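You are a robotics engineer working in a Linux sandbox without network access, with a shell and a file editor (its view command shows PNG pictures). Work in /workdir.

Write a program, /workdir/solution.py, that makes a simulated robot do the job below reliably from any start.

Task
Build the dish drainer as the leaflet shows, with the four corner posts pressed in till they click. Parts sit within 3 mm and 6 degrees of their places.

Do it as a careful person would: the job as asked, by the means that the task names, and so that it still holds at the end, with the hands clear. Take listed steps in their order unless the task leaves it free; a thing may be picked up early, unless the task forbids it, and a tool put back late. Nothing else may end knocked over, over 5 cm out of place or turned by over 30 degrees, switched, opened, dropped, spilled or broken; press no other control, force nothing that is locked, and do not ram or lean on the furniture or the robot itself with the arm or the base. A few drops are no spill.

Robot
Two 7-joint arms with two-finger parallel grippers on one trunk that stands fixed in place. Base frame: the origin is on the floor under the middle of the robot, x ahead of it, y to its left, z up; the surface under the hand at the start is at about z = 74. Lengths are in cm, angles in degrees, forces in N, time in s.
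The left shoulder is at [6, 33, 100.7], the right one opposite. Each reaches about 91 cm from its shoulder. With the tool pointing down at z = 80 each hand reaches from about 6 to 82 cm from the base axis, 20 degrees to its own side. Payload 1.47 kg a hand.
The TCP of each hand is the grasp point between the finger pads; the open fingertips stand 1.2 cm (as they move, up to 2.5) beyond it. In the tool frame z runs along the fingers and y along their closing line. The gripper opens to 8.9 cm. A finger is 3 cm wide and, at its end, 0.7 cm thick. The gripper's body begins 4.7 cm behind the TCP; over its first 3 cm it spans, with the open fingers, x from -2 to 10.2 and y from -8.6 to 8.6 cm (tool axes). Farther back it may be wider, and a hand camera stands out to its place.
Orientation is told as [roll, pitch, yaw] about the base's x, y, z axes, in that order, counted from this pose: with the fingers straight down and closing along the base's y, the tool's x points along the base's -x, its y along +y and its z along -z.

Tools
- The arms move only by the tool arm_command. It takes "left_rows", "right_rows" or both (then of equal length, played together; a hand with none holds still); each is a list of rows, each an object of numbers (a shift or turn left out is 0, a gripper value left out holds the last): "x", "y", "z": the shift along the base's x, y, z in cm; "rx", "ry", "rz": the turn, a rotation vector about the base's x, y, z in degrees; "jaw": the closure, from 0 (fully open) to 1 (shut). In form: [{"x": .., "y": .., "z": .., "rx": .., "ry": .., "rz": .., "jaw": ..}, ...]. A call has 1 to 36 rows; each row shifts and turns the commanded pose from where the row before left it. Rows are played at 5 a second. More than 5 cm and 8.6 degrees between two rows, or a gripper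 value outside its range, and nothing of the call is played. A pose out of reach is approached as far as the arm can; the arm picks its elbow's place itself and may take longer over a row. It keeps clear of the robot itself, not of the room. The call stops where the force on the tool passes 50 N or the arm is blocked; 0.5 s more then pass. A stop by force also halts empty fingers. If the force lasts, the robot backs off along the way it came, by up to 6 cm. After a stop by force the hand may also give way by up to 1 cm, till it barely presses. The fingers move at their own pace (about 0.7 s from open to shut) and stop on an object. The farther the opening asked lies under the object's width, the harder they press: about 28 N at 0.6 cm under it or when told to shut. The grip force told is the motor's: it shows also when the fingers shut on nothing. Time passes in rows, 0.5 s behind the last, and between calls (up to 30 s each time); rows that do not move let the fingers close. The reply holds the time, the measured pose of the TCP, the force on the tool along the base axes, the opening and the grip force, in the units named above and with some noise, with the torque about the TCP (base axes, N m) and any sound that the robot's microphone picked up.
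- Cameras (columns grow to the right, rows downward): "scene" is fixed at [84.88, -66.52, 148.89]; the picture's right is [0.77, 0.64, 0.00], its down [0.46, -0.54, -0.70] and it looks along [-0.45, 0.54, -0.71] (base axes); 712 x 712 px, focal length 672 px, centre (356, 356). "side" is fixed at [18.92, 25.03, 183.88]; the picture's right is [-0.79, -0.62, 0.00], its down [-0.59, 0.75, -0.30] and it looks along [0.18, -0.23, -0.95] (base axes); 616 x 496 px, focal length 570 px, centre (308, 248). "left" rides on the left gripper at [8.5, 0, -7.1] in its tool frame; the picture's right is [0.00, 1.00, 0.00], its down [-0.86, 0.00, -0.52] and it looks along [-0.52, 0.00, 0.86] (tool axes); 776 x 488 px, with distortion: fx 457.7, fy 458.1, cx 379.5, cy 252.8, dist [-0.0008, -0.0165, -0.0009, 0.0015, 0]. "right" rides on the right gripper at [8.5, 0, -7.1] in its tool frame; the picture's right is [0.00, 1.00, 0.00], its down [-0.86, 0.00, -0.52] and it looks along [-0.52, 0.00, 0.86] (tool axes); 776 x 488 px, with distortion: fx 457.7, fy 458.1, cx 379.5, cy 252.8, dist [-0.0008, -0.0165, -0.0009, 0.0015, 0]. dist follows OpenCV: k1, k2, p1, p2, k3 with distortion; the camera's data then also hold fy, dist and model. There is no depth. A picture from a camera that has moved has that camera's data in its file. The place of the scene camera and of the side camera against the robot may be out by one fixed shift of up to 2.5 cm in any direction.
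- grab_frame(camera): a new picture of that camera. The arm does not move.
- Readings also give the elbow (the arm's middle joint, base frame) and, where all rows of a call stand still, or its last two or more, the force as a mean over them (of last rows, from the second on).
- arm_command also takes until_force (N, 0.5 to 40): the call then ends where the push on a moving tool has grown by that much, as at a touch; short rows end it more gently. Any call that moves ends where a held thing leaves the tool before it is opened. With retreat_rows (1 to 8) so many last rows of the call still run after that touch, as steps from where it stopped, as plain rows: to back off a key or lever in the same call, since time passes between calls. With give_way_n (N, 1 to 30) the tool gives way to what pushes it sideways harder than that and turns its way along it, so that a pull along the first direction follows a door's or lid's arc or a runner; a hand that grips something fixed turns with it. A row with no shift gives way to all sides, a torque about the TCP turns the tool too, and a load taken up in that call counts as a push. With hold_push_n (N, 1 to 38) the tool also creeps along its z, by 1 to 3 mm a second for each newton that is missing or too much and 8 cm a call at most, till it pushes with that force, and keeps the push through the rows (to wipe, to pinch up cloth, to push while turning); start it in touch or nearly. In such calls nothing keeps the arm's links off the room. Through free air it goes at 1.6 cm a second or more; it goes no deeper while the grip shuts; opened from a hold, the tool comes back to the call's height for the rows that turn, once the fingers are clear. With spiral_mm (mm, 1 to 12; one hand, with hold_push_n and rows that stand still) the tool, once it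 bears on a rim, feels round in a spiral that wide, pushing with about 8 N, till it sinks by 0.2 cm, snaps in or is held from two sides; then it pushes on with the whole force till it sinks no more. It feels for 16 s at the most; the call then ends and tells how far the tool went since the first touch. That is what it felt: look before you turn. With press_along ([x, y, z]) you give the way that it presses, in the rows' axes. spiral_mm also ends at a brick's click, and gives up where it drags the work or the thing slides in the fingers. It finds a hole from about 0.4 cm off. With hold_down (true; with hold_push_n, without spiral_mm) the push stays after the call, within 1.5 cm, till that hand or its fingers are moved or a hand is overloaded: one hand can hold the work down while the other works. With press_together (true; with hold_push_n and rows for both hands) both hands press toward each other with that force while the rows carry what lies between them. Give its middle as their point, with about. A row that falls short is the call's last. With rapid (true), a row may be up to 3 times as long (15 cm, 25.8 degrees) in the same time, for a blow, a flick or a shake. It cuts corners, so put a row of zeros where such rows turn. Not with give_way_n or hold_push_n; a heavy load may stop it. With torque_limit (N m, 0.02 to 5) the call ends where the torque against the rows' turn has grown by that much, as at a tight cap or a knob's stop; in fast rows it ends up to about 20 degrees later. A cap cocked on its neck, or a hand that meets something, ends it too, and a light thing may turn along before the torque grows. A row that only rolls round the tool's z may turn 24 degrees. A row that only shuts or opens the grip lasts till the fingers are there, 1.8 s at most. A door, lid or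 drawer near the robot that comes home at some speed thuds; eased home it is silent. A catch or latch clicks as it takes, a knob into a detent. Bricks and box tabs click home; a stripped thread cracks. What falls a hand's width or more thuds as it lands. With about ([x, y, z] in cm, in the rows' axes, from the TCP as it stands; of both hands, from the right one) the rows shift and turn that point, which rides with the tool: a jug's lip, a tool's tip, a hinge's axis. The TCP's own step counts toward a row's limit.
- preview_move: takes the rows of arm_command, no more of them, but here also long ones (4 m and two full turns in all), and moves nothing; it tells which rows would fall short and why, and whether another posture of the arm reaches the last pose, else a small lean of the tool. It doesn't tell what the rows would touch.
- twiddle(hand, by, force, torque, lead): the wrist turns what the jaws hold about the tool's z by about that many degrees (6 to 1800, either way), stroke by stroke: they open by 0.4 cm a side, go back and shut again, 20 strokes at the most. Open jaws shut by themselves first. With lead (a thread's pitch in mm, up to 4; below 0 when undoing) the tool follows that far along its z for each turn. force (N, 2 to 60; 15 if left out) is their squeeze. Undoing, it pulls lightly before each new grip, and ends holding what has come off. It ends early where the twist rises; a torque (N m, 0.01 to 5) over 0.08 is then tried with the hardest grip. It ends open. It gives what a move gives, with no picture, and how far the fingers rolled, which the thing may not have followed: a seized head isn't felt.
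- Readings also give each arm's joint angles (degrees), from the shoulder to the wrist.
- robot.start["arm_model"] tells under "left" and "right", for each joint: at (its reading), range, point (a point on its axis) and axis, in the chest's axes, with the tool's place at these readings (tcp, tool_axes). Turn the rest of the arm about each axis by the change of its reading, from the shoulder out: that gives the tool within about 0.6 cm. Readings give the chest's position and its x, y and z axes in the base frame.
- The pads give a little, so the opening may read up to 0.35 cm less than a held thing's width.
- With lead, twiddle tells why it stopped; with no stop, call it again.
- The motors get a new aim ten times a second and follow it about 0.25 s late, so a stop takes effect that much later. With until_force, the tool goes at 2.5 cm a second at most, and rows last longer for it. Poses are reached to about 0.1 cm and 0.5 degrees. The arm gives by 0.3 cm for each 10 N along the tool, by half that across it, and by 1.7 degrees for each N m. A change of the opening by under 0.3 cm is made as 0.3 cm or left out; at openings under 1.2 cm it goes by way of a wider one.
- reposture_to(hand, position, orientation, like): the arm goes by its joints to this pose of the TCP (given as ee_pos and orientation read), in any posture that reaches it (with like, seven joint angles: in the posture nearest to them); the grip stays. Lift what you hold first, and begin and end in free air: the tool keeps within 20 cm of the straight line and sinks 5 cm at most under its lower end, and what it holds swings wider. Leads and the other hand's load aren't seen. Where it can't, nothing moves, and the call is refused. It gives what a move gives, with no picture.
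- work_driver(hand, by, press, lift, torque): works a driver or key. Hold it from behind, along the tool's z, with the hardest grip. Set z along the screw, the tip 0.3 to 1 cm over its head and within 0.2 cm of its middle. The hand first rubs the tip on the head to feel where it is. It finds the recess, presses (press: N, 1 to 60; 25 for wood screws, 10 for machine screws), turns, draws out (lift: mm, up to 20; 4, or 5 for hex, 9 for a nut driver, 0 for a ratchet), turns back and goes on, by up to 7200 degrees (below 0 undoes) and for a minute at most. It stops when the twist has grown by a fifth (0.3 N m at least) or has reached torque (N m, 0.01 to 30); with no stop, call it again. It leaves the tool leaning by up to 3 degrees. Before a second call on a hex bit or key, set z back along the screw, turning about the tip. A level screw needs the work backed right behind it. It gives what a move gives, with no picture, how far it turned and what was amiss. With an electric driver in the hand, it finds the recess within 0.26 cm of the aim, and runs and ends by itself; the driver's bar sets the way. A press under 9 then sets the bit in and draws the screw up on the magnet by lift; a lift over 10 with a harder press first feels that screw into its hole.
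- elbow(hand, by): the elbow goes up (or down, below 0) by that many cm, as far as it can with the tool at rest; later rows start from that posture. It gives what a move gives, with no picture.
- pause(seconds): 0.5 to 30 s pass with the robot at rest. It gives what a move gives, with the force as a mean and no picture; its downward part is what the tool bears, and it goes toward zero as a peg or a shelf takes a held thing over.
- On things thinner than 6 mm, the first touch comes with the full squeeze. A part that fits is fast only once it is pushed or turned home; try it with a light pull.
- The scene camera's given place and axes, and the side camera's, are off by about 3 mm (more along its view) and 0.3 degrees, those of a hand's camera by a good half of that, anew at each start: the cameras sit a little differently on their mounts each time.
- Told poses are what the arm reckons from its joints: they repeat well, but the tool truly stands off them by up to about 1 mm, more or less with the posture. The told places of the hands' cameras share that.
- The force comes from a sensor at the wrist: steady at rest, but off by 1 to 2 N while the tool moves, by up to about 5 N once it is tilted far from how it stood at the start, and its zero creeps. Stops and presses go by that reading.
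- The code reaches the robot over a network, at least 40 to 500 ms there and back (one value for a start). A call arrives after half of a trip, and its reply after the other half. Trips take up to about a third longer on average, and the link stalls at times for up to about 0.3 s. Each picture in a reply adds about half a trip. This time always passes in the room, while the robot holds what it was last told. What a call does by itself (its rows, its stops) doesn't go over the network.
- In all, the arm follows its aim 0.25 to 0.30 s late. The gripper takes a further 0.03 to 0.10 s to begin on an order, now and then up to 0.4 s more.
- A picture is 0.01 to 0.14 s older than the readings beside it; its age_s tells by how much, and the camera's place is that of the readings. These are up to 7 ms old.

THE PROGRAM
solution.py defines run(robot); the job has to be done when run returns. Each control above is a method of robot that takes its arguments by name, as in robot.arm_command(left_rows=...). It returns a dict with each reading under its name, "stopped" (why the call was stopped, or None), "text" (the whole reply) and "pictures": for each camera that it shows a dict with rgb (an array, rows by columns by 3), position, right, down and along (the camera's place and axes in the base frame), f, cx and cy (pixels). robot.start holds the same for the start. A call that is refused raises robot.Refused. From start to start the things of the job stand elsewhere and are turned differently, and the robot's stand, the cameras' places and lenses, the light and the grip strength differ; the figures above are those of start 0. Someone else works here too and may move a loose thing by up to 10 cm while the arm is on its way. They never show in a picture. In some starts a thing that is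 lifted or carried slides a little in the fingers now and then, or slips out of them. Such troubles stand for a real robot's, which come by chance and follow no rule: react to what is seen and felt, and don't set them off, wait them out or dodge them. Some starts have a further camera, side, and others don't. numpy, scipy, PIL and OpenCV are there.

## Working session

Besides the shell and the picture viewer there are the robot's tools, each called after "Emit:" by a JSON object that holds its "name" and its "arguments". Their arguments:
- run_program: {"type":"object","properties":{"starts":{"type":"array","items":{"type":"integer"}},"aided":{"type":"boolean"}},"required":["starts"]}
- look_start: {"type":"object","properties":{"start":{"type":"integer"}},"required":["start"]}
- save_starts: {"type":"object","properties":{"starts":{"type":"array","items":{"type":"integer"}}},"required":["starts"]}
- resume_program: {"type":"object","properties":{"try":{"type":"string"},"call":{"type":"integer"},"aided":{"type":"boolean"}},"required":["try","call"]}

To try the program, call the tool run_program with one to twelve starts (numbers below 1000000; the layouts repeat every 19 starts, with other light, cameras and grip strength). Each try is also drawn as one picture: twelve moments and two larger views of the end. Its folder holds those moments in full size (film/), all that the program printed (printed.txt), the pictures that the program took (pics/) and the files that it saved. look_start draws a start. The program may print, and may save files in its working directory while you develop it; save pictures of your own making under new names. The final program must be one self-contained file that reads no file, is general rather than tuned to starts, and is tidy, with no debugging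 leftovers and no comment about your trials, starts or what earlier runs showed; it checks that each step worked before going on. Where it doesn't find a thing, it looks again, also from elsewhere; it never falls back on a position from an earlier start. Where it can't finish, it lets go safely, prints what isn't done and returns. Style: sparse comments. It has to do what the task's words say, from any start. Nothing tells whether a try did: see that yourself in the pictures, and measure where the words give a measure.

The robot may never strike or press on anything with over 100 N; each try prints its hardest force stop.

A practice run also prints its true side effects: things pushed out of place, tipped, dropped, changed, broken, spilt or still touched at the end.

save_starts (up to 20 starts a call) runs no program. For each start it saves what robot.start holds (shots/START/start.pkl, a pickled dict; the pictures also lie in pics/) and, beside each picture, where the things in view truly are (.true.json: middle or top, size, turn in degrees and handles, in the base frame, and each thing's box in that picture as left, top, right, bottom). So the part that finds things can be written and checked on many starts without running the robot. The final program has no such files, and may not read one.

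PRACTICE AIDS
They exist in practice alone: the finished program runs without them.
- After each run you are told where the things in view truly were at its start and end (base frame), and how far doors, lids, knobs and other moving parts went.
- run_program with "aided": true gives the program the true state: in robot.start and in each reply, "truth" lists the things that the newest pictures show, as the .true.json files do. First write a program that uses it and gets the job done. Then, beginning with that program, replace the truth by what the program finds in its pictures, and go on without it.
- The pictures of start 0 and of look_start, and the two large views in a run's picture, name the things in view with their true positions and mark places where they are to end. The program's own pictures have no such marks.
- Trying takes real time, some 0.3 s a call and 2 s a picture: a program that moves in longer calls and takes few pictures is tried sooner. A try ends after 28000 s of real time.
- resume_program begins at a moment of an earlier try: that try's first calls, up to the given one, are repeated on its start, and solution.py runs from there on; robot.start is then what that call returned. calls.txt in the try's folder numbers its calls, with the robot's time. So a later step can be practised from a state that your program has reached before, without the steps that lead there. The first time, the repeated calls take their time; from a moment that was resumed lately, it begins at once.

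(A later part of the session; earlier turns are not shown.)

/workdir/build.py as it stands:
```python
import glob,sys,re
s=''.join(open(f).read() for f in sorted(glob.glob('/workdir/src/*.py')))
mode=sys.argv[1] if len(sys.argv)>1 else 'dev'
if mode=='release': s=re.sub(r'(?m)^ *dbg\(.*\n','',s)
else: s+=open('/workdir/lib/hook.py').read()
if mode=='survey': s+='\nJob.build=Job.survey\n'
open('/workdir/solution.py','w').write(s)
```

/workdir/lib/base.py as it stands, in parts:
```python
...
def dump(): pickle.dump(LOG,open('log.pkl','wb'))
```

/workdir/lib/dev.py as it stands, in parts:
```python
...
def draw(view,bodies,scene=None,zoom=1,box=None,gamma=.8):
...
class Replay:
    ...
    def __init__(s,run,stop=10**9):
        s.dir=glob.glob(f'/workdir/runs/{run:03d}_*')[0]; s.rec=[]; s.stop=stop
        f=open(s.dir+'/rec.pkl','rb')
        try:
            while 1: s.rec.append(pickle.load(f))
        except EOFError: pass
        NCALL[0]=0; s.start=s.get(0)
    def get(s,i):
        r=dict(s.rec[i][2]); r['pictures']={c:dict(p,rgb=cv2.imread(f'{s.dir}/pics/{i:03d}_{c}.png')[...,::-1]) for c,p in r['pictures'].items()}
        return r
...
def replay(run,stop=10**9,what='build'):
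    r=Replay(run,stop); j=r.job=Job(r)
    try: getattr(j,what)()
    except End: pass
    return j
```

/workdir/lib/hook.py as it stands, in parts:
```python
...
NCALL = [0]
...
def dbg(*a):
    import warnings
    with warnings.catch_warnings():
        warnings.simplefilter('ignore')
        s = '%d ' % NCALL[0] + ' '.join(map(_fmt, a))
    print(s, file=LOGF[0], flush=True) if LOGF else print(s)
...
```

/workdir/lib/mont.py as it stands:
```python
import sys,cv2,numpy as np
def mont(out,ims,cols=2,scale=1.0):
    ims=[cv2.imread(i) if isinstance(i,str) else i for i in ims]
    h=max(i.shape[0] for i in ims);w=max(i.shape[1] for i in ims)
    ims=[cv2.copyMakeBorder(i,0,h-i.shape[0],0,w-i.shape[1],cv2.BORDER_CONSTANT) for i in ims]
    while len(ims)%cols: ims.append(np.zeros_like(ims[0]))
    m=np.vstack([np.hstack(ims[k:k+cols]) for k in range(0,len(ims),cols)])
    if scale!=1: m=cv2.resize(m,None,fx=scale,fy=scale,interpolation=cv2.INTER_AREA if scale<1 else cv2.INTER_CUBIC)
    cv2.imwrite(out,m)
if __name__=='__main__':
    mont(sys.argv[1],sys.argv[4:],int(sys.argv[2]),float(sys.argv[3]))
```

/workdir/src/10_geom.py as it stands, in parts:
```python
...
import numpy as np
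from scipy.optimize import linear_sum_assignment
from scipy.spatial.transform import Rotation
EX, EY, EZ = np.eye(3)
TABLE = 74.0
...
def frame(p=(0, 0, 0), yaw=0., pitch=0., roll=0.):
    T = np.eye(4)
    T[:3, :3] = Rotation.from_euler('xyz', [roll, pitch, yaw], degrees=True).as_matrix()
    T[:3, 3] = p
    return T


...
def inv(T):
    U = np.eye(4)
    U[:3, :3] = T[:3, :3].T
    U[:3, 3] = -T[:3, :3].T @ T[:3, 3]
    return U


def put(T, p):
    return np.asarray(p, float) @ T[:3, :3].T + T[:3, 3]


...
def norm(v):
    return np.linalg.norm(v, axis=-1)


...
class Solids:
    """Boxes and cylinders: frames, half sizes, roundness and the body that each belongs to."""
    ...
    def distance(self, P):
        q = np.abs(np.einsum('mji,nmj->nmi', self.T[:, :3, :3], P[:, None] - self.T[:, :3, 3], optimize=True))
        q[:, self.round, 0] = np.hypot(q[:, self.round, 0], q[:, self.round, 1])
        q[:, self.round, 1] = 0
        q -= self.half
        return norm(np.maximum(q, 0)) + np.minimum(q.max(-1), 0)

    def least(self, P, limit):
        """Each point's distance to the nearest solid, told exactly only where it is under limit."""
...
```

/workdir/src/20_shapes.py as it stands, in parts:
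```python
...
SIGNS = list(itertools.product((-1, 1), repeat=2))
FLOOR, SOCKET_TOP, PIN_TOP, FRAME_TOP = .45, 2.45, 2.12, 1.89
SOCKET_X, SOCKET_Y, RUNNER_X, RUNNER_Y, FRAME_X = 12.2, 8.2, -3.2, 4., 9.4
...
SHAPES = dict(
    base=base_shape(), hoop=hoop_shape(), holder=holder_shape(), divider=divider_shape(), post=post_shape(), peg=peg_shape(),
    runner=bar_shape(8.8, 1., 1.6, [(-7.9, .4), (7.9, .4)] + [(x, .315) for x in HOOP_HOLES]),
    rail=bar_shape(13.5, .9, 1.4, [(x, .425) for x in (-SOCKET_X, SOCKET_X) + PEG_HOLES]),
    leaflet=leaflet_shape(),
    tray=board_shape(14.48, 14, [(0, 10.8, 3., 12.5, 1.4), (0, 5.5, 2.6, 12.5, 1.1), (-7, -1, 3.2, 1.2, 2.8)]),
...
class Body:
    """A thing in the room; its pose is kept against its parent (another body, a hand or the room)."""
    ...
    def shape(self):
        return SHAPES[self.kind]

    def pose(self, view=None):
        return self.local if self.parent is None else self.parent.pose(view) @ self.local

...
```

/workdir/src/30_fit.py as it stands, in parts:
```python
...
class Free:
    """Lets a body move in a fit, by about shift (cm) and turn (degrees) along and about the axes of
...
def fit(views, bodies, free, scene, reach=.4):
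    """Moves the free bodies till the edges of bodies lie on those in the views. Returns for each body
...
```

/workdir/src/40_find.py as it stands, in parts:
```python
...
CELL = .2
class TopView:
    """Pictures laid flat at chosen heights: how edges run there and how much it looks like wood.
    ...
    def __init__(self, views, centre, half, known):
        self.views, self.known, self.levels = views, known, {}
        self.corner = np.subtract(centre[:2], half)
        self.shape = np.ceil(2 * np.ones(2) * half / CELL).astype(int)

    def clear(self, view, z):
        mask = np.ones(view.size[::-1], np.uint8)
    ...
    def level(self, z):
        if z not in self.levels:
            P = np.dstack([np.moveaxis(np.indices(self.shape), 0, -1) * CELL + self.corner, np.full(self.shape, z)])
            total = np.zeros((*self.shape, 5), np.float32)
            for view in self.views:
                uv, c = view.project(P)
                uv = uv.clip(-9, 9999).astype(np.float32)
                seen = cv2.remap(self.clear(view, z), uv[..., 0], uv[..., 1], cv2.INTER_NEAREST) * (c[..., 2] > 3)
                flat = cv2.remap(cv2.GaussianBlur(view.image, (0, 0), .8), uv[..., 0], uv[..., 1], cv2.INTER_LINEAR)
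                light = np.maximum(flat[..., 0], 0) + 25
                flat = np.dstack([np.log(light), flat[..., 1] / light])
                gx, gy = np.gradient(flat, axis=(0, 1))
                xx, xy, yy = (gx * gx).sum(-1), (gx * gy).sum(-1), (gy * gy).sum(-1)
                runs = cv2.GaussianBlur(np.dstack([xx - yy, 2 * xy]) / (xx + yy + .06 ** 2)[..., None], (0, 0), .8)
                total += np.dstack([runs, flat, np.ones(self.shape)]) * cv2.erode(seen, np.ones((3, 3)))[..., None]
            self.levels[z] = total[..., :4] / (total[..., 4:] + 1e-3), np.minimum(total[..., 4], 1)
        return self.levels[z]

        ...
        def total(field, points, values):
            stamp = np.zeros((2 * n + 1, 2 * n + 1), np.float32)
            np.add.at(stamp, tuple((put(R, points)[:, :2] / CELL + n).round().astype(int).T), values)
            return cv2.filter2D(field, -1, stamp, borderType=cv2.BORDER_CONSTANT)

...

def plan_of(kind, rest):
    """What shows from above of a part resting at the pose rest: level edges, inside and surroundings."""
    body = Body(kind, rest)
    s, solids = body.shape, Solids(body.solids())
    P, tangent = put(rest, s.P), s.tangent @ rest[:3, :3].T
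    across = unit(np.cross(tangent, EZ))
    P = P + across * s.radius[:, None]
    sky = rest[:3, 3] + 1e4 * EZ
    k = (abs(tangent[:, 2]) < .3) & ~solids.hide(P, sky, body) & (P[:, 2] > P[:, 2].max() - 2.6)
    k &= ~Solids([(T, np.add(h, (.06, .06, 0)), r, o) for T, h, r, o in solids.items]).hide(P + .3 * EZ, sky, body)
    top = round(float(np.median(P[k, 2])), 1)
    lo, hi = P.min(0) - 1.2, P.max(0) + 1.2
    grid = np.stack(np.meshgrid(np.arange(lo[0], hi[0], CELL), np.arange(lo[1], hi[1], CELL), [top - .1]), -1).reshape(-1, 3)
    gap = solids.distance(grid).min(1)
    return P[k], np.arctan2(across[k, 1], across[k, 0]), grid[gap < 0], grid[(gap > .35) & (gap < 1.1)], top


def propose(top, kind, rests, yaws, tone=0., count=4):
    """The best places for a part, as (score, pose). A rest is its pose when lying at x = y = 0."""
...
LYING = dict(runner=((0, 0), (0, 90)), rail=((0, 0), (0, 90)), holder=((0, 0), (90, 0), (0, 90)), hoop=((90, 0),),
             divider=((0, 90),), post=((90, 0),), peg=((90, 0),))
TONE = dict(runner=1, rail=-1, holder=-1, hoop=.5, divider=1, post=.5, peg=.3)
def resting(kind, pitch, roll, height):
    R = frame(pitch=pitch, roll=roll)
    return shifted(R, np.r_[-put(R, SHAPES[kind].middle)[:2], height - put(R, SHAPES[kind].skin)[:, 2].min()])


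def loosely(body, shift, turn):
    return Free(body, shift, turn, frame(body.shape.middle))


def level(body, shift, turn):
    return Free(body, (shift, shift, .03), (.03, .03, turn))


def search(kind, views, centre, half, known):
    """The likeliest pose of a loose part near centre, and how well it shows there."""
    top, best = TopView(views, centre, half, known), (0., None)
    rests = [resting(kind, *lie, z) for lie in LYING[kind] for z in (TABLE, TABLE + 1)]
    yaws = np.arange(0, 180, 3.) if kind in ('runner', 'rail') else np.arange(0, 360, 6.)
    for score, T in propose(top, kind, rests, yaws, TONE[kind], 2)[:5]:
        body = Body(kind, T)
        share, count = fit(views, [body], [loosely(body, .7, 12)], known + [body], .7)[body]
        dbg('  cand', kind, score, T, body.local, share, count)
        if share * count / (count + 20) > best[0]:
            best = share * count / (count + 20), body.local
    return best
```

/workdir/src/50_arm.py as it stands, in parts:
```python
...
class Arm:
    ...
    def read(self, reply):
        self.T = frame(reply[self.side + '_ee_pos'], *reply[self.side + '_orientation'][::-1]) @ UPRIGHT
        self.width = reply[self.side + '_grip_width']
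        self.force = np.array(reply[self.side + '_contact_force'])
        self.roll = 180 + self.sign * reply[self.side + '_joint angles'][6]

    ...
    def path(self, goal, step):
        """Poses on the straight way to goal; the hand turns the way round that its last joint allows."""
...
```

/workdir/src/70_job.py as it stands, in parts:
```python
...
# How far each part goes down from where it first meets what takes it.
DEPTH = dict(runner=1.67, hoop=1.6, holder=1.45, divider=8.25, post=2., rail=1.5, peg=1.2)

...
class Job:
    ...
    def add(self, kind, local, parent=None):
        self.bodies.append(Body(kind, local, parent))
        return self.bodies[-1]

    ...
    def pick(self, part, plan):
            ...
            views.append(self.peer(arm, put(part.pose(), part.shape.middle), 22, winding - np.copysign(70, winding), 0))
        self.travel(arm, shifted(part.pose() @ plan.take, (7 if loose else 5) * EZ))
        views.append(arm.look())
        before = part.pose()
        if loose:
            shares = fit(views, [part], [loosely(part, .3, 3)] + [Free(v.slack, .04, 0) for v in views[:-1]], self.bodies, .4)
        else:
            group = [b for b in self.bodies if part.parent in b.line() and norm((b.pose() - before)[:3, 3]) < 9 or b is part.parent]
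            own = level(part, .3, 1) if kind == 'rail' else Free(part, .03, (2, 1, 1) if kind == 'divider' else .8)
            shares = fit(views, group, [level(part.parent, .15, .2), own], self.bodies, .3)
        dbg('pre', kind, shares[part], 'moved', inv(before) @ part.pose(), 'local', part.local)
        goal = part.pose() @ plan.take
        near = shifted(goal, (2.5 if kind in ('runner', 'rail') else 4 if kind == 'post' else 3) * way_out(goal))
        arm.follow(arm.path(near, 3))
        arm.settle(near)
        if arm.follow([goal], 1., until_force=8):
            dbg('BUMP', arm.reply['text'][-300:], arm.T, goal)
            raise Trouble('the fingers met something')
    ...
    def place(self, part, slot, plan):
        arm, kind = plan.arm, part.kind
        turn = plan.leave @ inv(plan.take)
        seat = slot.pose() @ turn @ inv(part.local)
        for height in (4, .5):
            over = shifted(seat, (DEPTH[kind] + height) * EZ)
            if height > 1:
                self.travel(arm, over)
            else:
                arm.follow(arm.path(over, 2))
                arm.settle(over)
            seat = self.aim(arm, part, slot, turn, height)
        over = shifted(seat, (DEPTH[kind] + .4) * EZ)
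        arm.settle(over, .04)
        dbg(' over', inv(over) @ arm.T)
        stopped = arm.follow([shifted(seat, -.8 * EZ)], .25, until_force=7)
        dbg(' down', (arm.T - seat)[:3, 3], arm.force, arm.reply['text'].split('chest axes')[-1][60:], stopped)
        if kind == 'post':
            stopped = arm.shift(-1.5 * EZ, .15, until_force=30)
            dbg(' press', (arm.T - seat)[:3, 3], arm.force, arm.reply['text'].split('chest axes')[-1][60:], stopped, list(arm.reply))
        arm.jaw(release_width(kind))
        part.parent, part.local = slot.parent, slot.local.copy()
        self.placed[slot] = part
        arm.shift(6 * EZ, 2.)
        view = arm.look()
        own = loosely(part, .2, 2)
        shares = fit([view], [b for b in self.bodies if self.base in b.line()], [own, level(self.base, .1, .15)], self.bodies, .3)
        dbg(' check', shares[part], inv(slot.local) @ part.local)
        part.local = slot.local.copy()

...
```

```bash
cd /workdir; cut -c1-330 runs/004_start0/log.txt | head -70; wc -l src/*.py
```

```text
0 fixture base 0.57 <49.56 -2.00 73.66|0.0 0.0 -90.5> 0.67
7 lens <0.03 -0.18 0.18|-0.0 -0.0 0.2> <49.46 -2.11 73.66|-0.0 -0.0 -90.9> (0.89 2047) ((0.01 0.02 -0.01) (-0.02 -0.00 -0.01) (0.01 -0.01 0.01))
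13 fixture tray 0.48 <48.40 -34.90 73.69|-0.0 0.0 -1.8> 0.75
13 group <48.40 -34.90 73.70|-0.1 0.0 -1.8> (0.85 0.31 0.80 0.88 0.80 0.76 0.81 0.73 0.80 0.74 0.80 0.72)
13   cand holder 1.25 <50.12 -36.20 79.22|90.0 0.0 90.0> <50.19 -35.92 78.90|89.0 -1.3 88.4> 0.62 327
13   cand holder 1.07 <50.32 -36.00 78.22|90.0 0.0 90.0> <50.19 -35.88 78.64|89.1 1.1 88.2> 0.60 325
13   cand holder 0.87 <53.52 -31.99 77.47|84.0 90.0 0.0> <53.24 -31.92 78.49|143.1 81.4 67.1> 0.26 384
13   cand holder 0.79 <54.36 -40.04 76.47|-90.0 90.0 0.0> <54.04 -40.45 77.92|-145.3 89.2 -57.3> 0.36 414
13   cand holder 0.74 <53.32 -36.20 79.22|90.0 0.0 90.0> <53.08 -36.01 79.11|94.9 -2.3 90.3> 0.31 269
13 loose holder <50.19 -35.92 78.90|89.0 -1.3 88.4> 0.58
20 lens <-0.07 -0.17 0.13|-0.0 -0.1 -0.1> <49.52 -2.03 73.67|-0.0 -0.1 -90.8> (0.85 2016) ((0.00 -0.02 0.01) (-0.02 0.01 0.01) (0.02 0.01 -0.04))
26 fixture rack 0.40 <47.27 28.09 73.69|0.0 0.0 -1.3> 0.60
26 group <47.26 28.05 73.67|-0.0 -0.0 -1.1> (0.81 0.73 0.75 0.74 0.78 0.73 0.77)
26   cand runner 0.88 <53.36 44.60 74.00|0.0 0.0 24.0> <53.45 44.49 74.22|-4.5 2.9 23.3> 0.84 779
26   cand runner 0.87 <53.27 45.34 75.00|90.0 0.0 21.0> <53.57 45.51 73.65|80.1 2.9 23.3> 0.26 676
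26   cand runner 0.86 <39.96 26.00 75.00|0.0 0.0 63.0> <39.66 26.04 74.74|10.7 0.0 62.9> 0.77 795
26   cand runner 0.82 <39.25 26.36 76.00|90.0 0.0 63.0> <39.04 26.28 75.06|84.3 1.3 62.9> 0.38 621
26   cand runner 0.82 <53.23 44.93 76.00|90.0 0.0 24.0> <53.41 45.56 73.93|84.9 1.8 23.4> 0.45 706
26 loose runner <53.45 44.49 74.22|-4.5 2.9 23.3> 0.82
26   cand runner 0.86 <39.96 26.00 75.00|0.0 0.0 63.0> <39.66 26.04 74.74|10.7 0.0 62.9> 0.77 795
26   cand runner 0.82 <39.25 26.36 76.00|90.0 0.0 63.0> <39.04 26.28 75.06|84.3 1.3 62.9> 0.38 621
26   cand runner 0.76 <53.56 44.20 75.00|0.0 0.0 21.0> <53.47 44.44 74.25|-6.1 2.9 23.3> 0.85 724
26   cand runner 0.72 <39.76 25.80 74.00|0.0 0.0 63.0> <39.66 26.04 74.74|10.7 0.0 62.9> 0.78 795
26   cand runner 0.64 <37.85 23.56 76.00|90.0 0.0 63.0> <37.84 23.89 75.01|84.1 -1.3 63.3> 0.32 613
26 loose runner <53.47 44.44 74.25|-6.1 2.9 23.3> 0.83
26 fixture leaflet 1.37 <67.62 -1.40 74.03|-0.0 -0.0 1.5> 0.85
26 == runner left 0.75 <3.00 -0.00 2.81|180.0 0.0 -0.0> (-3.20 -4.00 0.45)
31 pre runner (0.90 463) moved <-0.03 -0.02 0.08|-1.5 -0.1 -0.0> local <53.43 44.47 74.31|-6.0 2.8 23.2>
36  at <0.03 0.04 -0.03|0.1 -0.1 0.1>
37  grip 2.00 (-0.40 0.40 0.40) <0.02 0.04 -0.04|0.1 -0.1 0.1>
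38  lifted 2.00 (-0.30 0.40 -0.30)
40  aim 4 part (0.79 110) base (0.82 229) grip (-0.05 0.04 0.08 -0.03 0.23 -0.21) base (-0.08 -0.01 0.00) err (0.05 0.09 -5.64) w 2.00
45  aim 0.50 part (0.83 113) base (0.85 108) grip (-0.01 -0.06 -0.08 0.02 -0.10 0.01) base (0.01 0.00 0.01) err (-0.04 -0.08 -2.20) w 2.00
48  over <-0.02 -0.06 0.02|-0.2 0.1 0.1>
49  down (0.00 0.01 0.33) (0.00 0.50 1.00) d in row 11 (left hand): the force on the tool changed by as much as was asked; the commanded pose now lies on the row's line, as far along as the tool got stopped in row 11 (left hand): the force on the tool changed by as much as was asked; the commanded pose now lies on the row's line
52  check (0.90 218) <-0.00 -0.03 0.34|-0.0 -0.3 0.0>
52 == runner left 0.89 <0.39 -0.00 3.06|180.0 12.0 -0.0> (-3.20 4.00 0.45)
57 pre runner (0.07 430) moved <0.05 -0.16 -0.04|2.3 -4.7 -0.2> local <53.58 44.31 74.22|-3.8 -1.8 23.6>
59  at <0.00 -0.02 0.03|0.0 -0.0 0.2>
60  grip 0.00 (-0.30 0.40 0.10) <0.00 -0.02 0.03|0.0 -0.0 0.2>
60 Traceback (most recent call last):
  File "solution.py", line 1132, in run
    try: _run(Recorder(robot))
         ~~~~^^^^^^^^^^^^^^^^^
  File "solution.py", line 1097, in run
    Job(robot).build()
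    ~~~~~~~~~~~~~~~~^^
  File "solution.py", line 1087, in build
    self.step('runner', [(base, (RUNNER_X, s * RUNNER_Y, FLOOR)) for s in (-1, 1)])
    ~~~~~~~~~^^^^^^^^^^^^^^^^^^^^^^^^^^^^^^^^^^^^^^^^^^^^^^^^^^^^^^^^^^^^^^^^^^^^^^
  File "solution.py", line 1080, in step
    self.pick(parts[i], plans[i][j])
    ~~~~~~~~~^^^^^^^^^^^^^^^^^^^^^^^
  File "solution.py", line 1022, in pick
    raise Trouble('the grip missed')
<run_path>.Trouble: the grip missed

60 real 307.09 cpu 170.92
  129 src/10_geom.py
  242 src/20_shapes.py
  157 src/30_fit.py
  131 src/40_find.py
  125 src/50_arm.py
   82 src/60_plan.py
  231 src/70_job.py
 1097 total
```

```bash
cd /workdir; sed -i 's/return Free(body, (shift, shift, .03), (.03, .03, turn))/return Free(body, (shift, shift, 0), (0, 0, turn))/' src/40_find.py; cat > t1.py <<'E'
import sys; sys.path.insert(0,'lib')
from dev import *
import cProfile,pstats
pr=cProfile.Profile(); pr.enable()
j=replay(4,what='survey')
pr.disable(); pstats.Stats(pr).sort_stats('cumtime').print_stats(22)
pickle.dump([[v for v in j.seen[a]] for a in j.arms],open('v/seen4.pkl','wb')) if 0 else 0
ims=[draw(v,[b for b in j.bodies],j.bodies) for a in j.arms for v in j.seen[a][3:]]
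mont('v/a.png',ims,3,.7)
E
python t1.py | cut -c1-150 | grep -v '^$'
```

```text
0 fixture base 0.57 <49.40 -2.19 74.00|-0.0 -0.0 -90.6> 0.59[ WARN:0@2.111] global loadsave.cpp:275 findDecoder imread_('/workdir/runs/004_start0/pics/003_right.png'): can't open/read file: check file path/integrity
Traceback (most recent call last):
  File "/workdir/t1.py", line 5, in <module>
    j=replay(4,what='survey')
  File "/workdir/lib/dev.py", line 63, in replay
    try: getattr(j,what)()
         ~~~~~~~~~~~~~~~^^
  File "src", line 963, in survey
  File "src", line 944, in peer
  File "src", line 708, in look
  File "/workdir/lib/dev.py", line 50, in call
    NCALL[0]=i; return s.get(i)
                       ~~~~~^^^
  File "/workdir/lib/dev.py", line 35, in get
    r=dict(s.rec[i][2]); r['pictures']={c:dict(p,rgb=cv2.imread(f'{s.dir}/pics/{i:03d}_{c}.png')[...,::-1]) for c,p in r['pictures'].items()}
                                                     ~~~~~~~~~~~~~~~~~~~~~~~~~~~~~~~~~~~~~~~~~~~^^^^^^^^^^
TypeError: 'NoneType' object is not subscriptable
```

View /workdir/v/a.png

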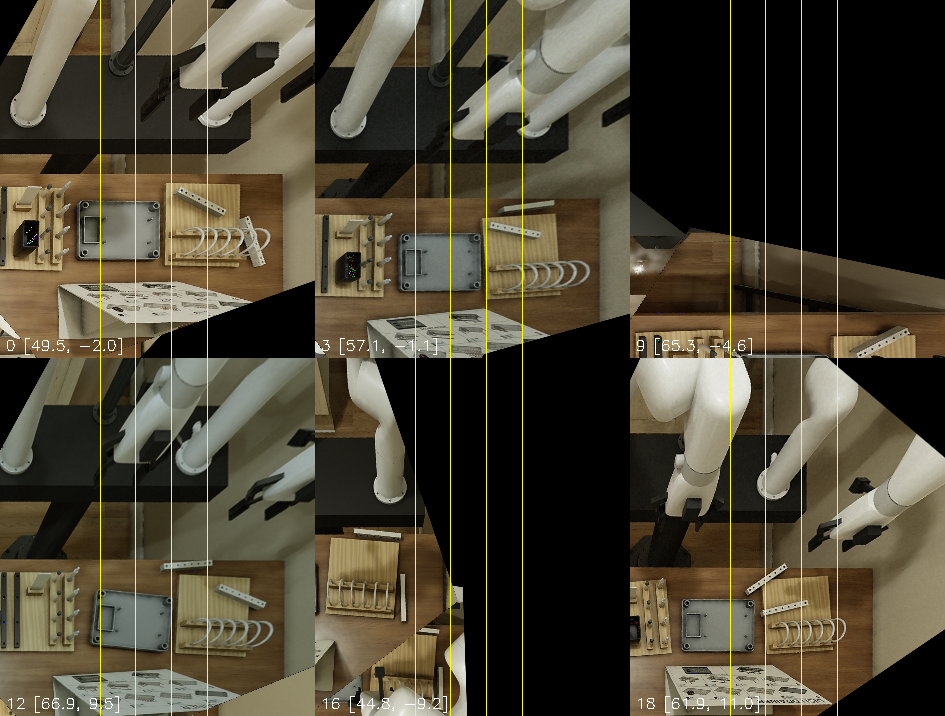

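```bash
cd /workdir; ls runs/004_start0/pics | grep png | tr '\n' ' '; head -8 runs/004_start0/calls.txt
```

```text
000_left.png 000_right.png 000_scene.png 000_side.png 004_right.png 007_right.png 010_right.png 012_right.png 015_right.png 017_right.png 023_left.png 026_left.png 029_left.png 031_left.png 034_left.png 036_left.png 041_left.png 044_left.png 054_left.png 060_left.png 068_left.png 071_left.png 074_left.png 1 7.9 s arm_command
2 10.8 s arm_command
3 11.1 s grab_frame
4 15.9 s arm_command
5 16.1 s grab_frame
6 21.0 s arm_command
7 21.2 s grab_frame
8 24.7 s arm_command
```

```bash
cd /workdir; python - <<'E'
s=open('lib/dev.py').read()
s=s.replace("        NCALL[0]=0; s.start=s.get(0)","""        files=sorted(f for f in glob.glob(s.dir+'/pics/*.png') if not f.split('/')[-1].startswith('000'))
        s.file=dict(zip([i for i,r in enumerate(s.rec) if r[0]=='grab_frame'],files))
        NCALL[0]=0; s.start=s.get(0)""")
s=s.replace("cv2.imread(f'{s.dir}/pics/{i:03d}_{c}.png')","cv2.imread(s.file.get(i,f'{s.dir}/pics/000_{c}.png'))")
open('lib/dev.py','w').write(s)
E
python t1.py | cut -c1-150 | grep -v '^$'
```

```text
0 fixture base 0.57 <49.40 -2.19 74.00|-0.0 -0.0 -90.6> 0.59
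7 lens <0.05 -0.04 -0.11|-0.0 -0.1 0.3> <49.44 -2.12 74.00|-0.0 -0.0 -91.0> (0.88 2016) ((0.01 -0.01 -0.00) (0.01 0.02 -0.00) (-0.02 -0.01 0.02))
13 fixture tray 0.51 <48.37 -34.91 74.00|0.0 0.0 -1.9> 0.72
13 group <48.39 -34.90 74.00|-0.0 0.0 -1.9> (0.84 0.28 0.80 0.87 0.80 0.76 0.81 0.73 0.80 0.73 0.79 0.72)
13   cand holder 1.23 <50.16 -36.19 79.22|90.0 0.0 90.0> <50.18 -35.92 79.19|89.1 -1.2 88.3> 0.63 327
13   cand holder 0.99 <50.36 -35.79 78.22|90.0 0.0 90.0> <50.18 -35.88 78.95|89.1 1.0 88.1> 0.60 326
13   cand holder 0.86 <54.84 -40.21 77.47|-96.0 90.0 0.0> <54.98 -40.50 78.82|-161.6 81.2 -62.2> 0.29 421
13   cand holder 0.77 <54.40 -39.43 76.47|-90.0 90.0 0.0> <53.87 -39.40 79.00|-163.7 62.9 -75.7> 0.30 298
13   cand holder 0.76 <53.36 -36.19 79.22|90.0 0.0 90.0> <53.17 -36.04 79.35|93.1 -1.7 90.0> 0.32 252
13 loose holder <50.18 -35.92 79.19|89.1 -1.2 88.3> 0.59
20 lens <-0.03 -0.03 -0.17|-0.0 -0.2 0.1> <49.50 -2.01 74.00|-0.0 -0.0 -91.0> (0.85 1988) ((0.00 0.01 0.02) (0.01 -0.01 0.02) (-0.01 -0.00 -0.04))
26 fixture rack 0.46 <47.24 28.06 74.00|-0.0 -0.0 -1.2> 0.69
26 group <47.23 28.06 74.00|-0.0 -0.0 -1.3> (0.81 0.73 0.74 0.75 0.78 0.73 0.76)
26   cand runner 0.90 <39.80 25.81 75.00|0.0 0.0 63.0> <39.63 26.06 75.07|10.7 0.0 62.8> 0.78 787
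26   cand runner 0.86 <53.31 45.35 75.00|90.0 0.0 21.0> <53.62 45.76 73.65|83.4 2.8 23.1> 0.32 661
26   cand runner 0.84 <53.40 44.81 74.00|0.0 0.0 21.0> <53.47 44.47 74.55|-4.7 2.9 23.1> 0.84 779
26   cand runner 0.84 <53.40 44.41 75.00|0.0 0.0 21.0> <53.47 44.47 74.55|-4.7 2.9 23.1> 0.84 779
26   cand runner 0.84 <53.31 44.95 76.00|90.0 0.0 21.0> <53.50 45.58 74.32|85.0 3.8 23.1> 0.43 720
26 loose runner <53.47 44.47 74.55|-4.7 2.9 23.1> 0.82
26   cand runner 0.90 <39.80 25.81 75.00|0.0 0.0 63.0> <39.63 26.06 75.07|10.7 0.0 62.8> 0.78 787
26   cand runner 0.67 <39.09 26.17 76.00|90.0 0.0 63.0> <39.02 26.29 75.18|84.5 0.2 62.9> 0.33 641
26   cand runner 0.65 <39.60 26.01 74.00|0.0 0.0 63.0> <39.63 26.06 75.07|10.7 -0.0 62.8> 0.78 787
26   cand runner 0.57 <37.60 21.41 75.00|0.0 0.0 63.0> <37.34 21.62 75.07|10.7 -0.1 62.8> 0.62 594
26   cand runner 0.50 <37.89 23.57 76.00|90.0 0.0 63.0> <37.88 23.98 74.66|85.4 -3.5 63.1> 0.33 430
26 loose runner <39.63 26.06 75.07|10.7 -0.0 62.8> 0.76
26 fixture leaflet 1.35 <67.81 -1.58 74.00|-0.0 -0.0 1.4> 0.74
         2440148 function calls (2431087 primitive calls) in 169.355 seconds
   Ordered by: cumulative time
   List reduced from 415 to 22 due to restriction <22>
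   ncalls  tottime  percall  cumtime  percall filename:lineno(function)
        1    0.000    0.000  169.355  169.355 /workdir/lib/dev.py:63(replay)
        1    0.000    0.000  169.298  169.298 src:953(survey)
        7    0.017    0.002  164.181   23.454 src:615(propose)
      944    1.992    0.002  162.260    0.172 src:572(score)
     6768    0.321    0.000  156.394    0.023 src:578(total)
        3    0.002    0.001  156.322   52.107 src:648(search)
     6768  155.240    0.023  155.240    0.023 {filter2D}
        4    0.000    0.000   10.644    2.661 src:946(find_fixture)
       23    0.001    0.000    4.435    0.193 /workdir/lib/dev.py:58(fit)
       23    0.163    0.007    4.434    0.193 src:501(fit)
     2527    0.485    0.000    3.350    0.001 src:554(level)
      732    0.234    0.000    1.362    0.002 src:437(search)
      106    0.171    0.002    1.165    0.011 src:545(clear)
      319    0.027    0.000    1.063    0.003 src:406(blockers)
     2928    0.180    0.000    1.038    0.000 src:459(match)
    18775    0.470    0.000    1.031    0.000 src:394(project)
    75156    0.971    0.000    0.971    0.000 {method 'reduce' of 'numpy.ufunc' objects}
    47790    0.961    0.000    0.961    0.000 {built-in method numpy.array}
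      639    0.105    0.000    0.829    0.001 src:362(hand_solids)
       50    0.781    0.016    0.781    0.016 {method 'argmax' of 'numpy.ndarray' objects}
      768    0.020    0.000    0.756    0.001 {built-in method builtins.sum}
     2928    0.285    0.000    0.735    0.000 src:447(<genexpr>)
```

```bash
cd /workdir; python - <<'E'
s=open('src/40_find.py').read()
a=s.index("            self.levels[z] = total"); b=s.index("def plan_of")
s=s[:a]+'''            seen = np.minimum(total[..., 4:], 1)
            field = total[..., :4] / (total[..., 4:] + 1e-3)
            around = cv2.GaussianBlur(np.dstack([field[..., 2:], seen]), (0, 0), 12)
            field[..., 2:] += (1 - seen) * around[..., :2] / (around[..., 2:] + 1e-4)
            self.levels[z] = fft.rfft2(np.moveaxis(field, -1, 0), self.padded)
        return self.levels[z]

    def score(self, plan, yaw, tone):
        """How well a plan, turned by yaw, fits with its middle on each cell."""
        P, across, inner, outer, top = plan

        def stamp(points, values):
            grid = np.zeros(self.padded, np.float32)
            np.add.at(grid, tuple((put(frame(yaw=yaw), points)[:, :2] / -CELL).round().astype(int).T), values)
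            return fft.rfft2(grid)

        def cells(spectrum):
            return fft.irfft2(spectrum, self.padded)[:self.shape[0], :self.shape[1]]

        heights, turn, edges = np.round(P[:, 2]), 2 * (across + np.radians(yaw)), 0
        for z in np.unique(heights):
            k = heights == z
            field = self.level(round(P[k, 2].mean(), 1))
            edges += field[0] * stamp(P[k], np.cos(turn[k])) + field[1] * stamp(P[k], np.sin(turn[k]))
        if not tone:
            return cells(edges) / len(P)
        field = self.level(top)
        step = stamp(np.vstack([inner, outer]), np.r_[np.full(len(inner), 1 / len(inner)), np.full(len(outer), -1 / len(outer))])
        contrast = cells((float(np.sign(tone)) * .4 * field[2] - field[3]) * step)
        return cells(edges) / len(P) + abs(tone) * contrast.clip(-1, .45)


'''+s[b:]
s=s.replace("        self.shape = np.ceil(2 * np.ones(2) * half / CELL).astype(int)\n","        self.shape = np.ceil(2 * np.ones(2) * half / CELL).astype(int)\n        self.padded = [fft.next_fast_len(n + 120, True) for n in self.shape]\n")
s=s.replace("gap = solids.distance(grid).min(1)","gap = np.minimum(solids.distance(grid), solids.distance(grid - .6 * EZ)).min(1)")
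a=s.index("def search(")
s=s[:a]+'''def rating(share, count):
    return share * count / (count + 20)


def settle_on(kind, T, views, known, reach):
    """Fits a loose part from the pose T, as it lies and rocked both ways. Returns its rating and pose."""
    middle, found = frame(SHAPES[kind].middle), []
    for rock in (0, -14, 14) if kind in ('runner', 'rail') else (0,):
        body = Body(kind, T @ middle @ frame(roll=rock) @ inv(middle))
        for turn, span in (((0, 4, 4), reach), (6, .15)) if kind in ('runner', 'rail') else ((10, reach),):
            score = rating(*fit(views, [body], [loosely(body, span, turn)], known + [body], span)[body])
        dbg('     rock', rock, body.local, score)
        found.append((score, body.local))
    return max(found, key=lambda f: f[0])


def search(kind, views, centre, half, known):
    """The likeliest pose of a loose part near centre, with its rating."""
    top, solids, found = TopView(views, centre, half, known), Solids([s for b in known for s in b.solids()]), [(0., None)]
    yaws = np.arange(0, 180, 3.) if kind in ('runner', 'rail') else np.arange(0, 360, 6.)
    for lie in LYING[kind]:
        for score, T in propose(top, kind, [resting(kind, *lie, z) for z in (TABLE, TABLE + 1)], yaws, TONE[kind], 2)[:3]:
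            rated, T = settle_on(kind, T, views, known, .7)
            dbg('  cand', kind, score, T, rated)
            if (solids.least(put(T, SHAPES[kind].skin), .1) < -.2).mean() < .05 and all(
                    b.kind != kind or norm((b.pose() @ frame(b.shape.middle) - T @ frame(b.shape.middle))[:3, 3]) > 1.2 for b in known):
                found.append((rated, T))
    return max(found, key=lambda f: f[0])
'''
open('src/40_find.py','w').write(s)
s=open('src/10_geom.py').read()
s=s.replace("from scipy.optimize","from scipy import fft\nfrom scipy.optimize")
open('src/10_geom.py','w').write(s)
E
sed -i 's/print_stats(22)/print_stats(9)/' t1.py; python t1.py | cut -c1-150 | grep -v '^$'
```

```text
0 fixture base 0.57 <49.40 -2.19 74.00|-0.0 -0.0 -90.6> 0.59
7 lens <0.05 -0.04 -0.11|-0.0 -0.1 0.3> <49.44 -2.12 74.00|-0.0 -0.0 -91.0> (0.88 2016) ((0.01 -0.01 -0.00) (0.01 0.02 -0.00) (-0.02 -0.01 0.02))
13 fixture tray 0.51 <48.37 -34.91 74.00|0.0 0.0 -1.9> 0.72
13 group <48.39 -34.90 74.00|-0.0 0.0 -1.9> (0.84 0.28 0.80 0.87 0.80 0.76 0.81 0.73 0.80 0.73 0.79 0.72)
13      rock 0 <54.33 -36.12 74.97|0.3 0.3 88.1> 0.75
13   cand holder 1.10 <54.33 -36.12 74.97|0.3 0.3 88.1> 0.75
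13      rock 0 <54.33 -36.12 74.97|0.2 0.3 88.1> 0.75
13   cand holder 0.93 <54.33 -36.12 74.97|0.2 0.3 88.1> 0.75
13      rock 0 <57.86 -36.08 74.81|2.0 0.0 91.2> 0.29
13   cand holder 0.59 <57.86 -36.08 74.81|2.0 0.0 91.2> 0.29
13      rock 0 <54.99 -40.50 78.77|-158.3 81.4 -59.0> 0.28
13   cand holder 0.86 <54.99 -40.50 78.77|-158.3 81.4 -59.0> 0.28
13      rock 0 <54.12 -39.25 78.32|-167.7 68.3 -78.5> 0.31
13   cand holder 0.77 <54.12 -39.25 78.32|-167.7 68.3 -78.5> 0.31
13      rock 0 <54.64 -32.93 76.42|149.9 84.1 56.8> 0.29
13   cand holder 0.62 <54.64 -32.93 76.42|149.9 84.1 56.8> 0.29
13      rock 0 <50.18 -35.92 79.19|89.1 -1.3 88.3> 0.58
13   cand holder 1.25 <50.18 -35.92 79.19|89.1 -1.3 88.3> 0.58
13      rock 0 <50.18 -35.88 78.92|89.2 1.2 88.1> 0.57
13   cand holder 0.99 <50.18 -35.88 78.92|89.2 1.2 88.1> 0.57
13      rock 0 <53.17 -36.05 79.35|92.9 -1.6 89.9> 0.29
13   cand holder 0.76 <53.17 -36.05 79.35|92.9 -1.6 89.9> 0.29
13 loose holder <54.33 -36.12 74.97|0.2 0.3 88.1> 0.75
20 lens <-0.03 -0.03 -0.17|-0.0 -0.2 0.1> <49.50 -2.01 74.00|-0.0 -0.0 -91.0> (0.85 1988) ((0.00 0.01 0.02) (0.01 -0.01 0.02) (-0.01 -0.00 -0.04))
26 fixture rack 0.46 <47.24 28.06 74.00|-0.0 -0.0 -1.2> 0.69
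26 group <47.23 28.06 74.00|-0.0 -0.0 -1.3> (0.81 0.73 0.74 0.75 0.78 0.73 0.76)
26      rock 0 <39.92 25.90 75.04|-1.6 0.1 62.8> 0.77
26      rock -14 <39.89 25.92 75.02|-0.6 0.1 62.8> 0.77
26      rock 14 <39.63 26.06 75.07|10.8 -0.0 62.8> 0.76
26   cand runner 0.90 <39.92 25.90 75.04|-1.6 0.1 62.8> 0.77
26      rock 0 <53.47 44.47 74.55|-4.7 2.9 23.1> 0.82
26      rock -14 <53.50 44.35 74.63|-8.1 3.0 23.2> 0.80
26      rock 14 <53.42 44.61 74.51|-0.4 2.7 23.0> 0.71
26   cand runner 0.84 <53.47 44.47 74.55|-4.7 2.9 23.1> 0.82
26      rock 0 <53.47 44.47 74.55|-4.6 2.9 23.1> 0.82
26      rock -14 <53.50 44.35 74.63|-8.1 3.0 23.2> 0.80
26      rock 14 <53.42 44.60 74.51|-0.6 2.7 23.0> 0.72
26   cand runner 0.84 <53.47 44.47 74.55|-4.6 2.9 23.1> 0.82
26      rock 0 <53.57 45.59 74.04|84.3 3.0 23.1> 0.42
26      rock -14 <53.28 44.94 75.05|80.7 2.7 23.2> 0.44
26      rock 14 <53.48 45.39 74.04|108.9 -1.5 21.6> 0.45
26   cand runner 0.86 <53.48 45.39 74.04|108.9 -1.5 21.6> 0.45
26      rock 0 <53.53 45.59 74.31|84.9 4.2 23.0> 0.41
26      rock -14 <53.25 45.03 75.63|80.1 3.0 23.2> 0.45
26      rock 14 <53.41 45.34 74.08|109.0 -1.6 21.6> 0.44
26   cand runner 0.84 <53.25 45.03 75.63|80.1 3.0 23.2> 0.45
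26      rock 0 <55.74 46.51 73.89|84.6 -2.3 23.7> 0.36
26      rock -14 <55.88 46.10 75.20|80.6 -2.1 24.1> 0.33
26      rock 14 <55.73 46.55 74.20|94.9 -6.4 24.0> 0.27
26   cand runner 0.72 <55.74 46.51 73.89|84.6 -2.3 23.7> 0.36
26 loose runner <53.47 44.47 74.55|-4.6 2.9 23.1> 0.82
26      rock 0 <39.92 25.90 75.04|-1.6 0.1 62.8> 0.77
26      rock -14 <39.89 25.92 75.02|-0.6 0.1 62.8> 0.77
26      rock 14 <39.63 26.06 75.07|10.8 -0.0 62.8> 0.76
26   cand runner 0.90 <39.92 25.90 75.04|-1.6 0.1 62.8> 0.77
26      rock 0 <39.92 25.90 75.04|-1.7 0.1 62.8> 0.77
26      rock -14 <39.89 25.92 75.02|-0.6 0.1 62.8> 0.77
26      rock 14 <39.63 26.06 75.07|10.7 -0.0 62.8> 0.76
26   cand runner 0.65 <39.92 25.90 75.04|-1.7 0.1 62.8> 0.77
26      rock 0 <16.18 15.13 73.65|-1.4 -0.5 89.4> 0.20
26      rock -14 <16.48 15.00 73.32|-15.5 -3.0 87.3> 0.18
26      rock 14 <15.68 14.97 73.90|15.2 0.4 90.1> 0.21
26   cand runner 0.63 <15.68 14.97 73.90|15.2 0.4 90.1> 0.21
26      rock 0 <15.87 14.60 74.69|90.2 -0.1 89.7> 0.17
26      rock -14 <16.21 14.61 74.37|75.8 0.4 90.1> 0.16
26      rock 14 <15.57 14.90 74.98|104.5 1.2 90.8> 0.18
26   cand runner 0.71 <15.57 14.90 74.98|104.5 1.2 90.8> 0.18
26      rock 0 <15.89 17.26 74.67|89.7 1.2 90.8> 0.17
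26      rock -14 <15.89 17.27 73.95|75.4 -0.8 89.1> 0.16
26      rock 14 <15.27 17.78 74.98|113.3 -1.2 88.8> 0.19
26   cand runner 0.70 <15.27 17.78 74.98|113.3 -1.2 88.8> 0.19
26      rock 0 <39.16 26.48 74.74|84.9 -5.1 63.4> 0.34
26      rock -14 <39.44 26.23 76.21|81.7 0.2 62.8> 0.40
26      rock 14 <38.77 26.42 75.55|99.3 0.4 62.9> 0.32
26   cand runner 0.67 <39.44 26.23 76.21|81.7 0.2 62.8> 0.40
26 loose runner <39.92 25.90 75.04|-1.6 0.1 62.8> 0.77
26 fixture leaflet 1.35 <67.81 -1.58 74.00|-0.0 -0.0 1.4> 0.74
         5283992 function calls (5266824 primitive calls) in 27.258 seconds
   Ordered by: cumulative time
   List reduced from 450 to 9 due to restriction <9>
   ncalls  tottime  percall  cumtime  percall filename:lineno(function)
        1    0.000    0.000   27.258   27.258 /workdir/lib/dev.py:63(replay)
        1    0.006    0.006   27.199   27.199 src:974(survey)
        3    0.003    0.001   22.723    7.574 src:669(search)
       11    0.013    0.001   15.364    1.397 src:620(propose)
      944    1.143    0.001   12.542    0.013 src:578(score)
       89    0.005    0.000   11.046    0.124 /workdir/lib/dev.py:58(fit)
       89    0.374    0.004   11.041    0.124 src:502(fit)
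       21    0.002    0.000    8.708    0.415 src:657(settle_on)
```

View /workdir/v/a.png

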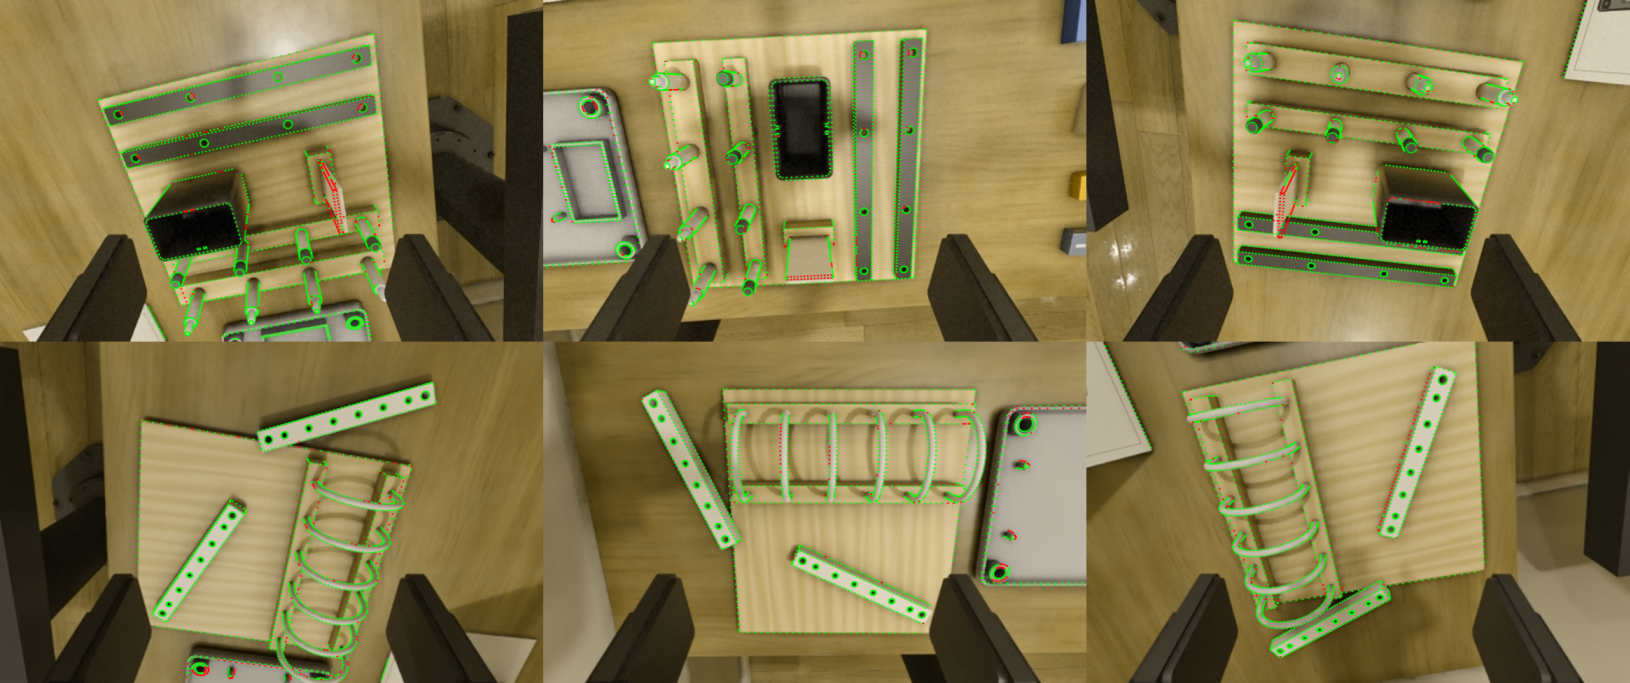

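```bash
cd /workdir; python - <<'E'
s=open('src/20_shapes.py').read()
s=s.replace("FRAME_TOP = .45,","FRAME_TOP = .72,")
open('src/20_shapes.py','w').write(s)
s=open('src/70_job.py').read()
s=s.replace("DEPTH = dict(runner=1.67, hoop=1.6, holder=1.45, divider=8.25, post=2., rail=1.5, peg=1.2)","DEPTH = dict(runner=1.4, hoop=1.6, holder=1.2, divider=8.25, post=1.75, rail=1.5, peg=1.2)")
s=s.replace("Free(part, .03, (2, 1, 1) if kind == 'divider' else .8)","Free(part, (.1, .1, .01), (3, .3, 1)) if kind == 'divider' else Free(part, .02, .5)")
s=s.replace("[level(part.parent, .15, .2), own], self.bodies, .3)","[level(part.parent, .15, .2), own], self.bodies, .7 if kind == 'divider' else .3)")
s=s.replace("arm.reply['text'].split('chest axes')[-1][60:], stopped","arm.reply['text'].split('chest axes')[-1][60:].replace(stopped or '#', 'STOP')")
open('src/70_job.py','w').write(s)
s=open('src/40_find.py').read()
s=s.replace("        dbg('     rock', rock, body.local, score)\n","")
open('src/40_find.py','w').write(s)
E
python build.py
```

```text
(no output)
```

Emit:
{"name": "run_program", "arguments": {"starts": [0]}}

```text
start 0: the program ran to its end; ended at 344 s after 215 calls; force stops 0; side effects: none; picture: runs/005_start0/film.png
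truly, at the start (base frame, cm): drainer base middle [49.5, -2.0, 75.2], turned -91.0 degrees; hoop runner middle [53.4, 44.5, 75.4], turned -157.0 degrees; hoop runner middle [39.9, 25.9, 75.8], turned -117.0 degrees; plate hoop middle [55.4, 38.2, 79.4], turned -91.0 degrees; plate hoop middle [55.3, 34.1, 79.4], turned -91.0 degrees; plate hoop middle [55.3, 30.0, 79.4], turned -91.0 degrees; plate hoop middle [55.2, 25.9, 79.4], turned -91.0 degrees; plate hoop middle [55.1, 21.8, 79.4], turned -91.0 degrees; plate hoop middle [55.0, 17.7, 79.4], turned -91.0 degrees; side rail middle [48.1, -47.0, 75.7], turned -2.0 degrees; side rail middle [48.3, -42.2, 75.7], turned -2.0 degrees; cup peg middle [38.1, -29.0, 78.6], turned -92.0 degrees; cup peg middle [45.1, -29.2, 78.6], turned -92.0 degrees; cup peg middle [52.1, -29.4, 78.6], turned -92.0 degrees; cup peg middle [59.1, -29.6, 78.6], turned -92.0 degrees; cutlery holder middle [54.4, -36.0, 79.2], turned -92.0 degrees
truly, at the end (base frame, cm): drainer base middle [49.5, -2.0, 75.2], turned -91.0 degrees; hoop runner middle [45.5, 1.3, 75.5], turned 89.0 degrees; hoop runner middle [53.5, 1.1, 75.5], turned -91.0 degrees; plate hoop middle [49.4, -4.9, 78.9], turned -91.0 degrees; plate hoop middle [49.4, -2.5, 78.9], turned -91.0 degrees; plate hoop middle [49.5, 0.1, 78.9], turned -91.0 degrees; plate hoop middle [49.5, 2.4, 78.9], turned -91.0 degrees; plate hoop middle [49.5, 5.3, 78.9], turned -91.0 degrees; plate hoop middle [49.6, 7.5, 78.9], turned -91.0 degrees; side rail middle [48.1, -47.0, 75.7], turned -2.0 degrees; side rail middle [48.3, -42.2, 75.7], turned -2.0 degrees; cup peg middle [38.1, -29.0, 78.6], turned -92.0 degrees; cup peg middle [45.1, -29.2, 78.6], turned -92.0 degrees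; cup peg middle [52.1, -29.4, 78.6], turned -92.0 degrees; cup peg middle [59.1, -29.6, 78.6], turned -92.0 degrees; cutlery holder middle [54.4, -36.0, 79.2], turned -92.0 degrees
n.py", line 952, in make_way
    self.travel(other, spot)
    ~~~~~~~~~~~^^^^^^^^^^^^^
  File "solution.py", line 945, in travel
    raise Trouble(stopped or 'a pose was out of reach')
<run_path>.Trouble: stopped in row 12 (left hand): the arm was blocked; the commanded pose is now the measured one
```

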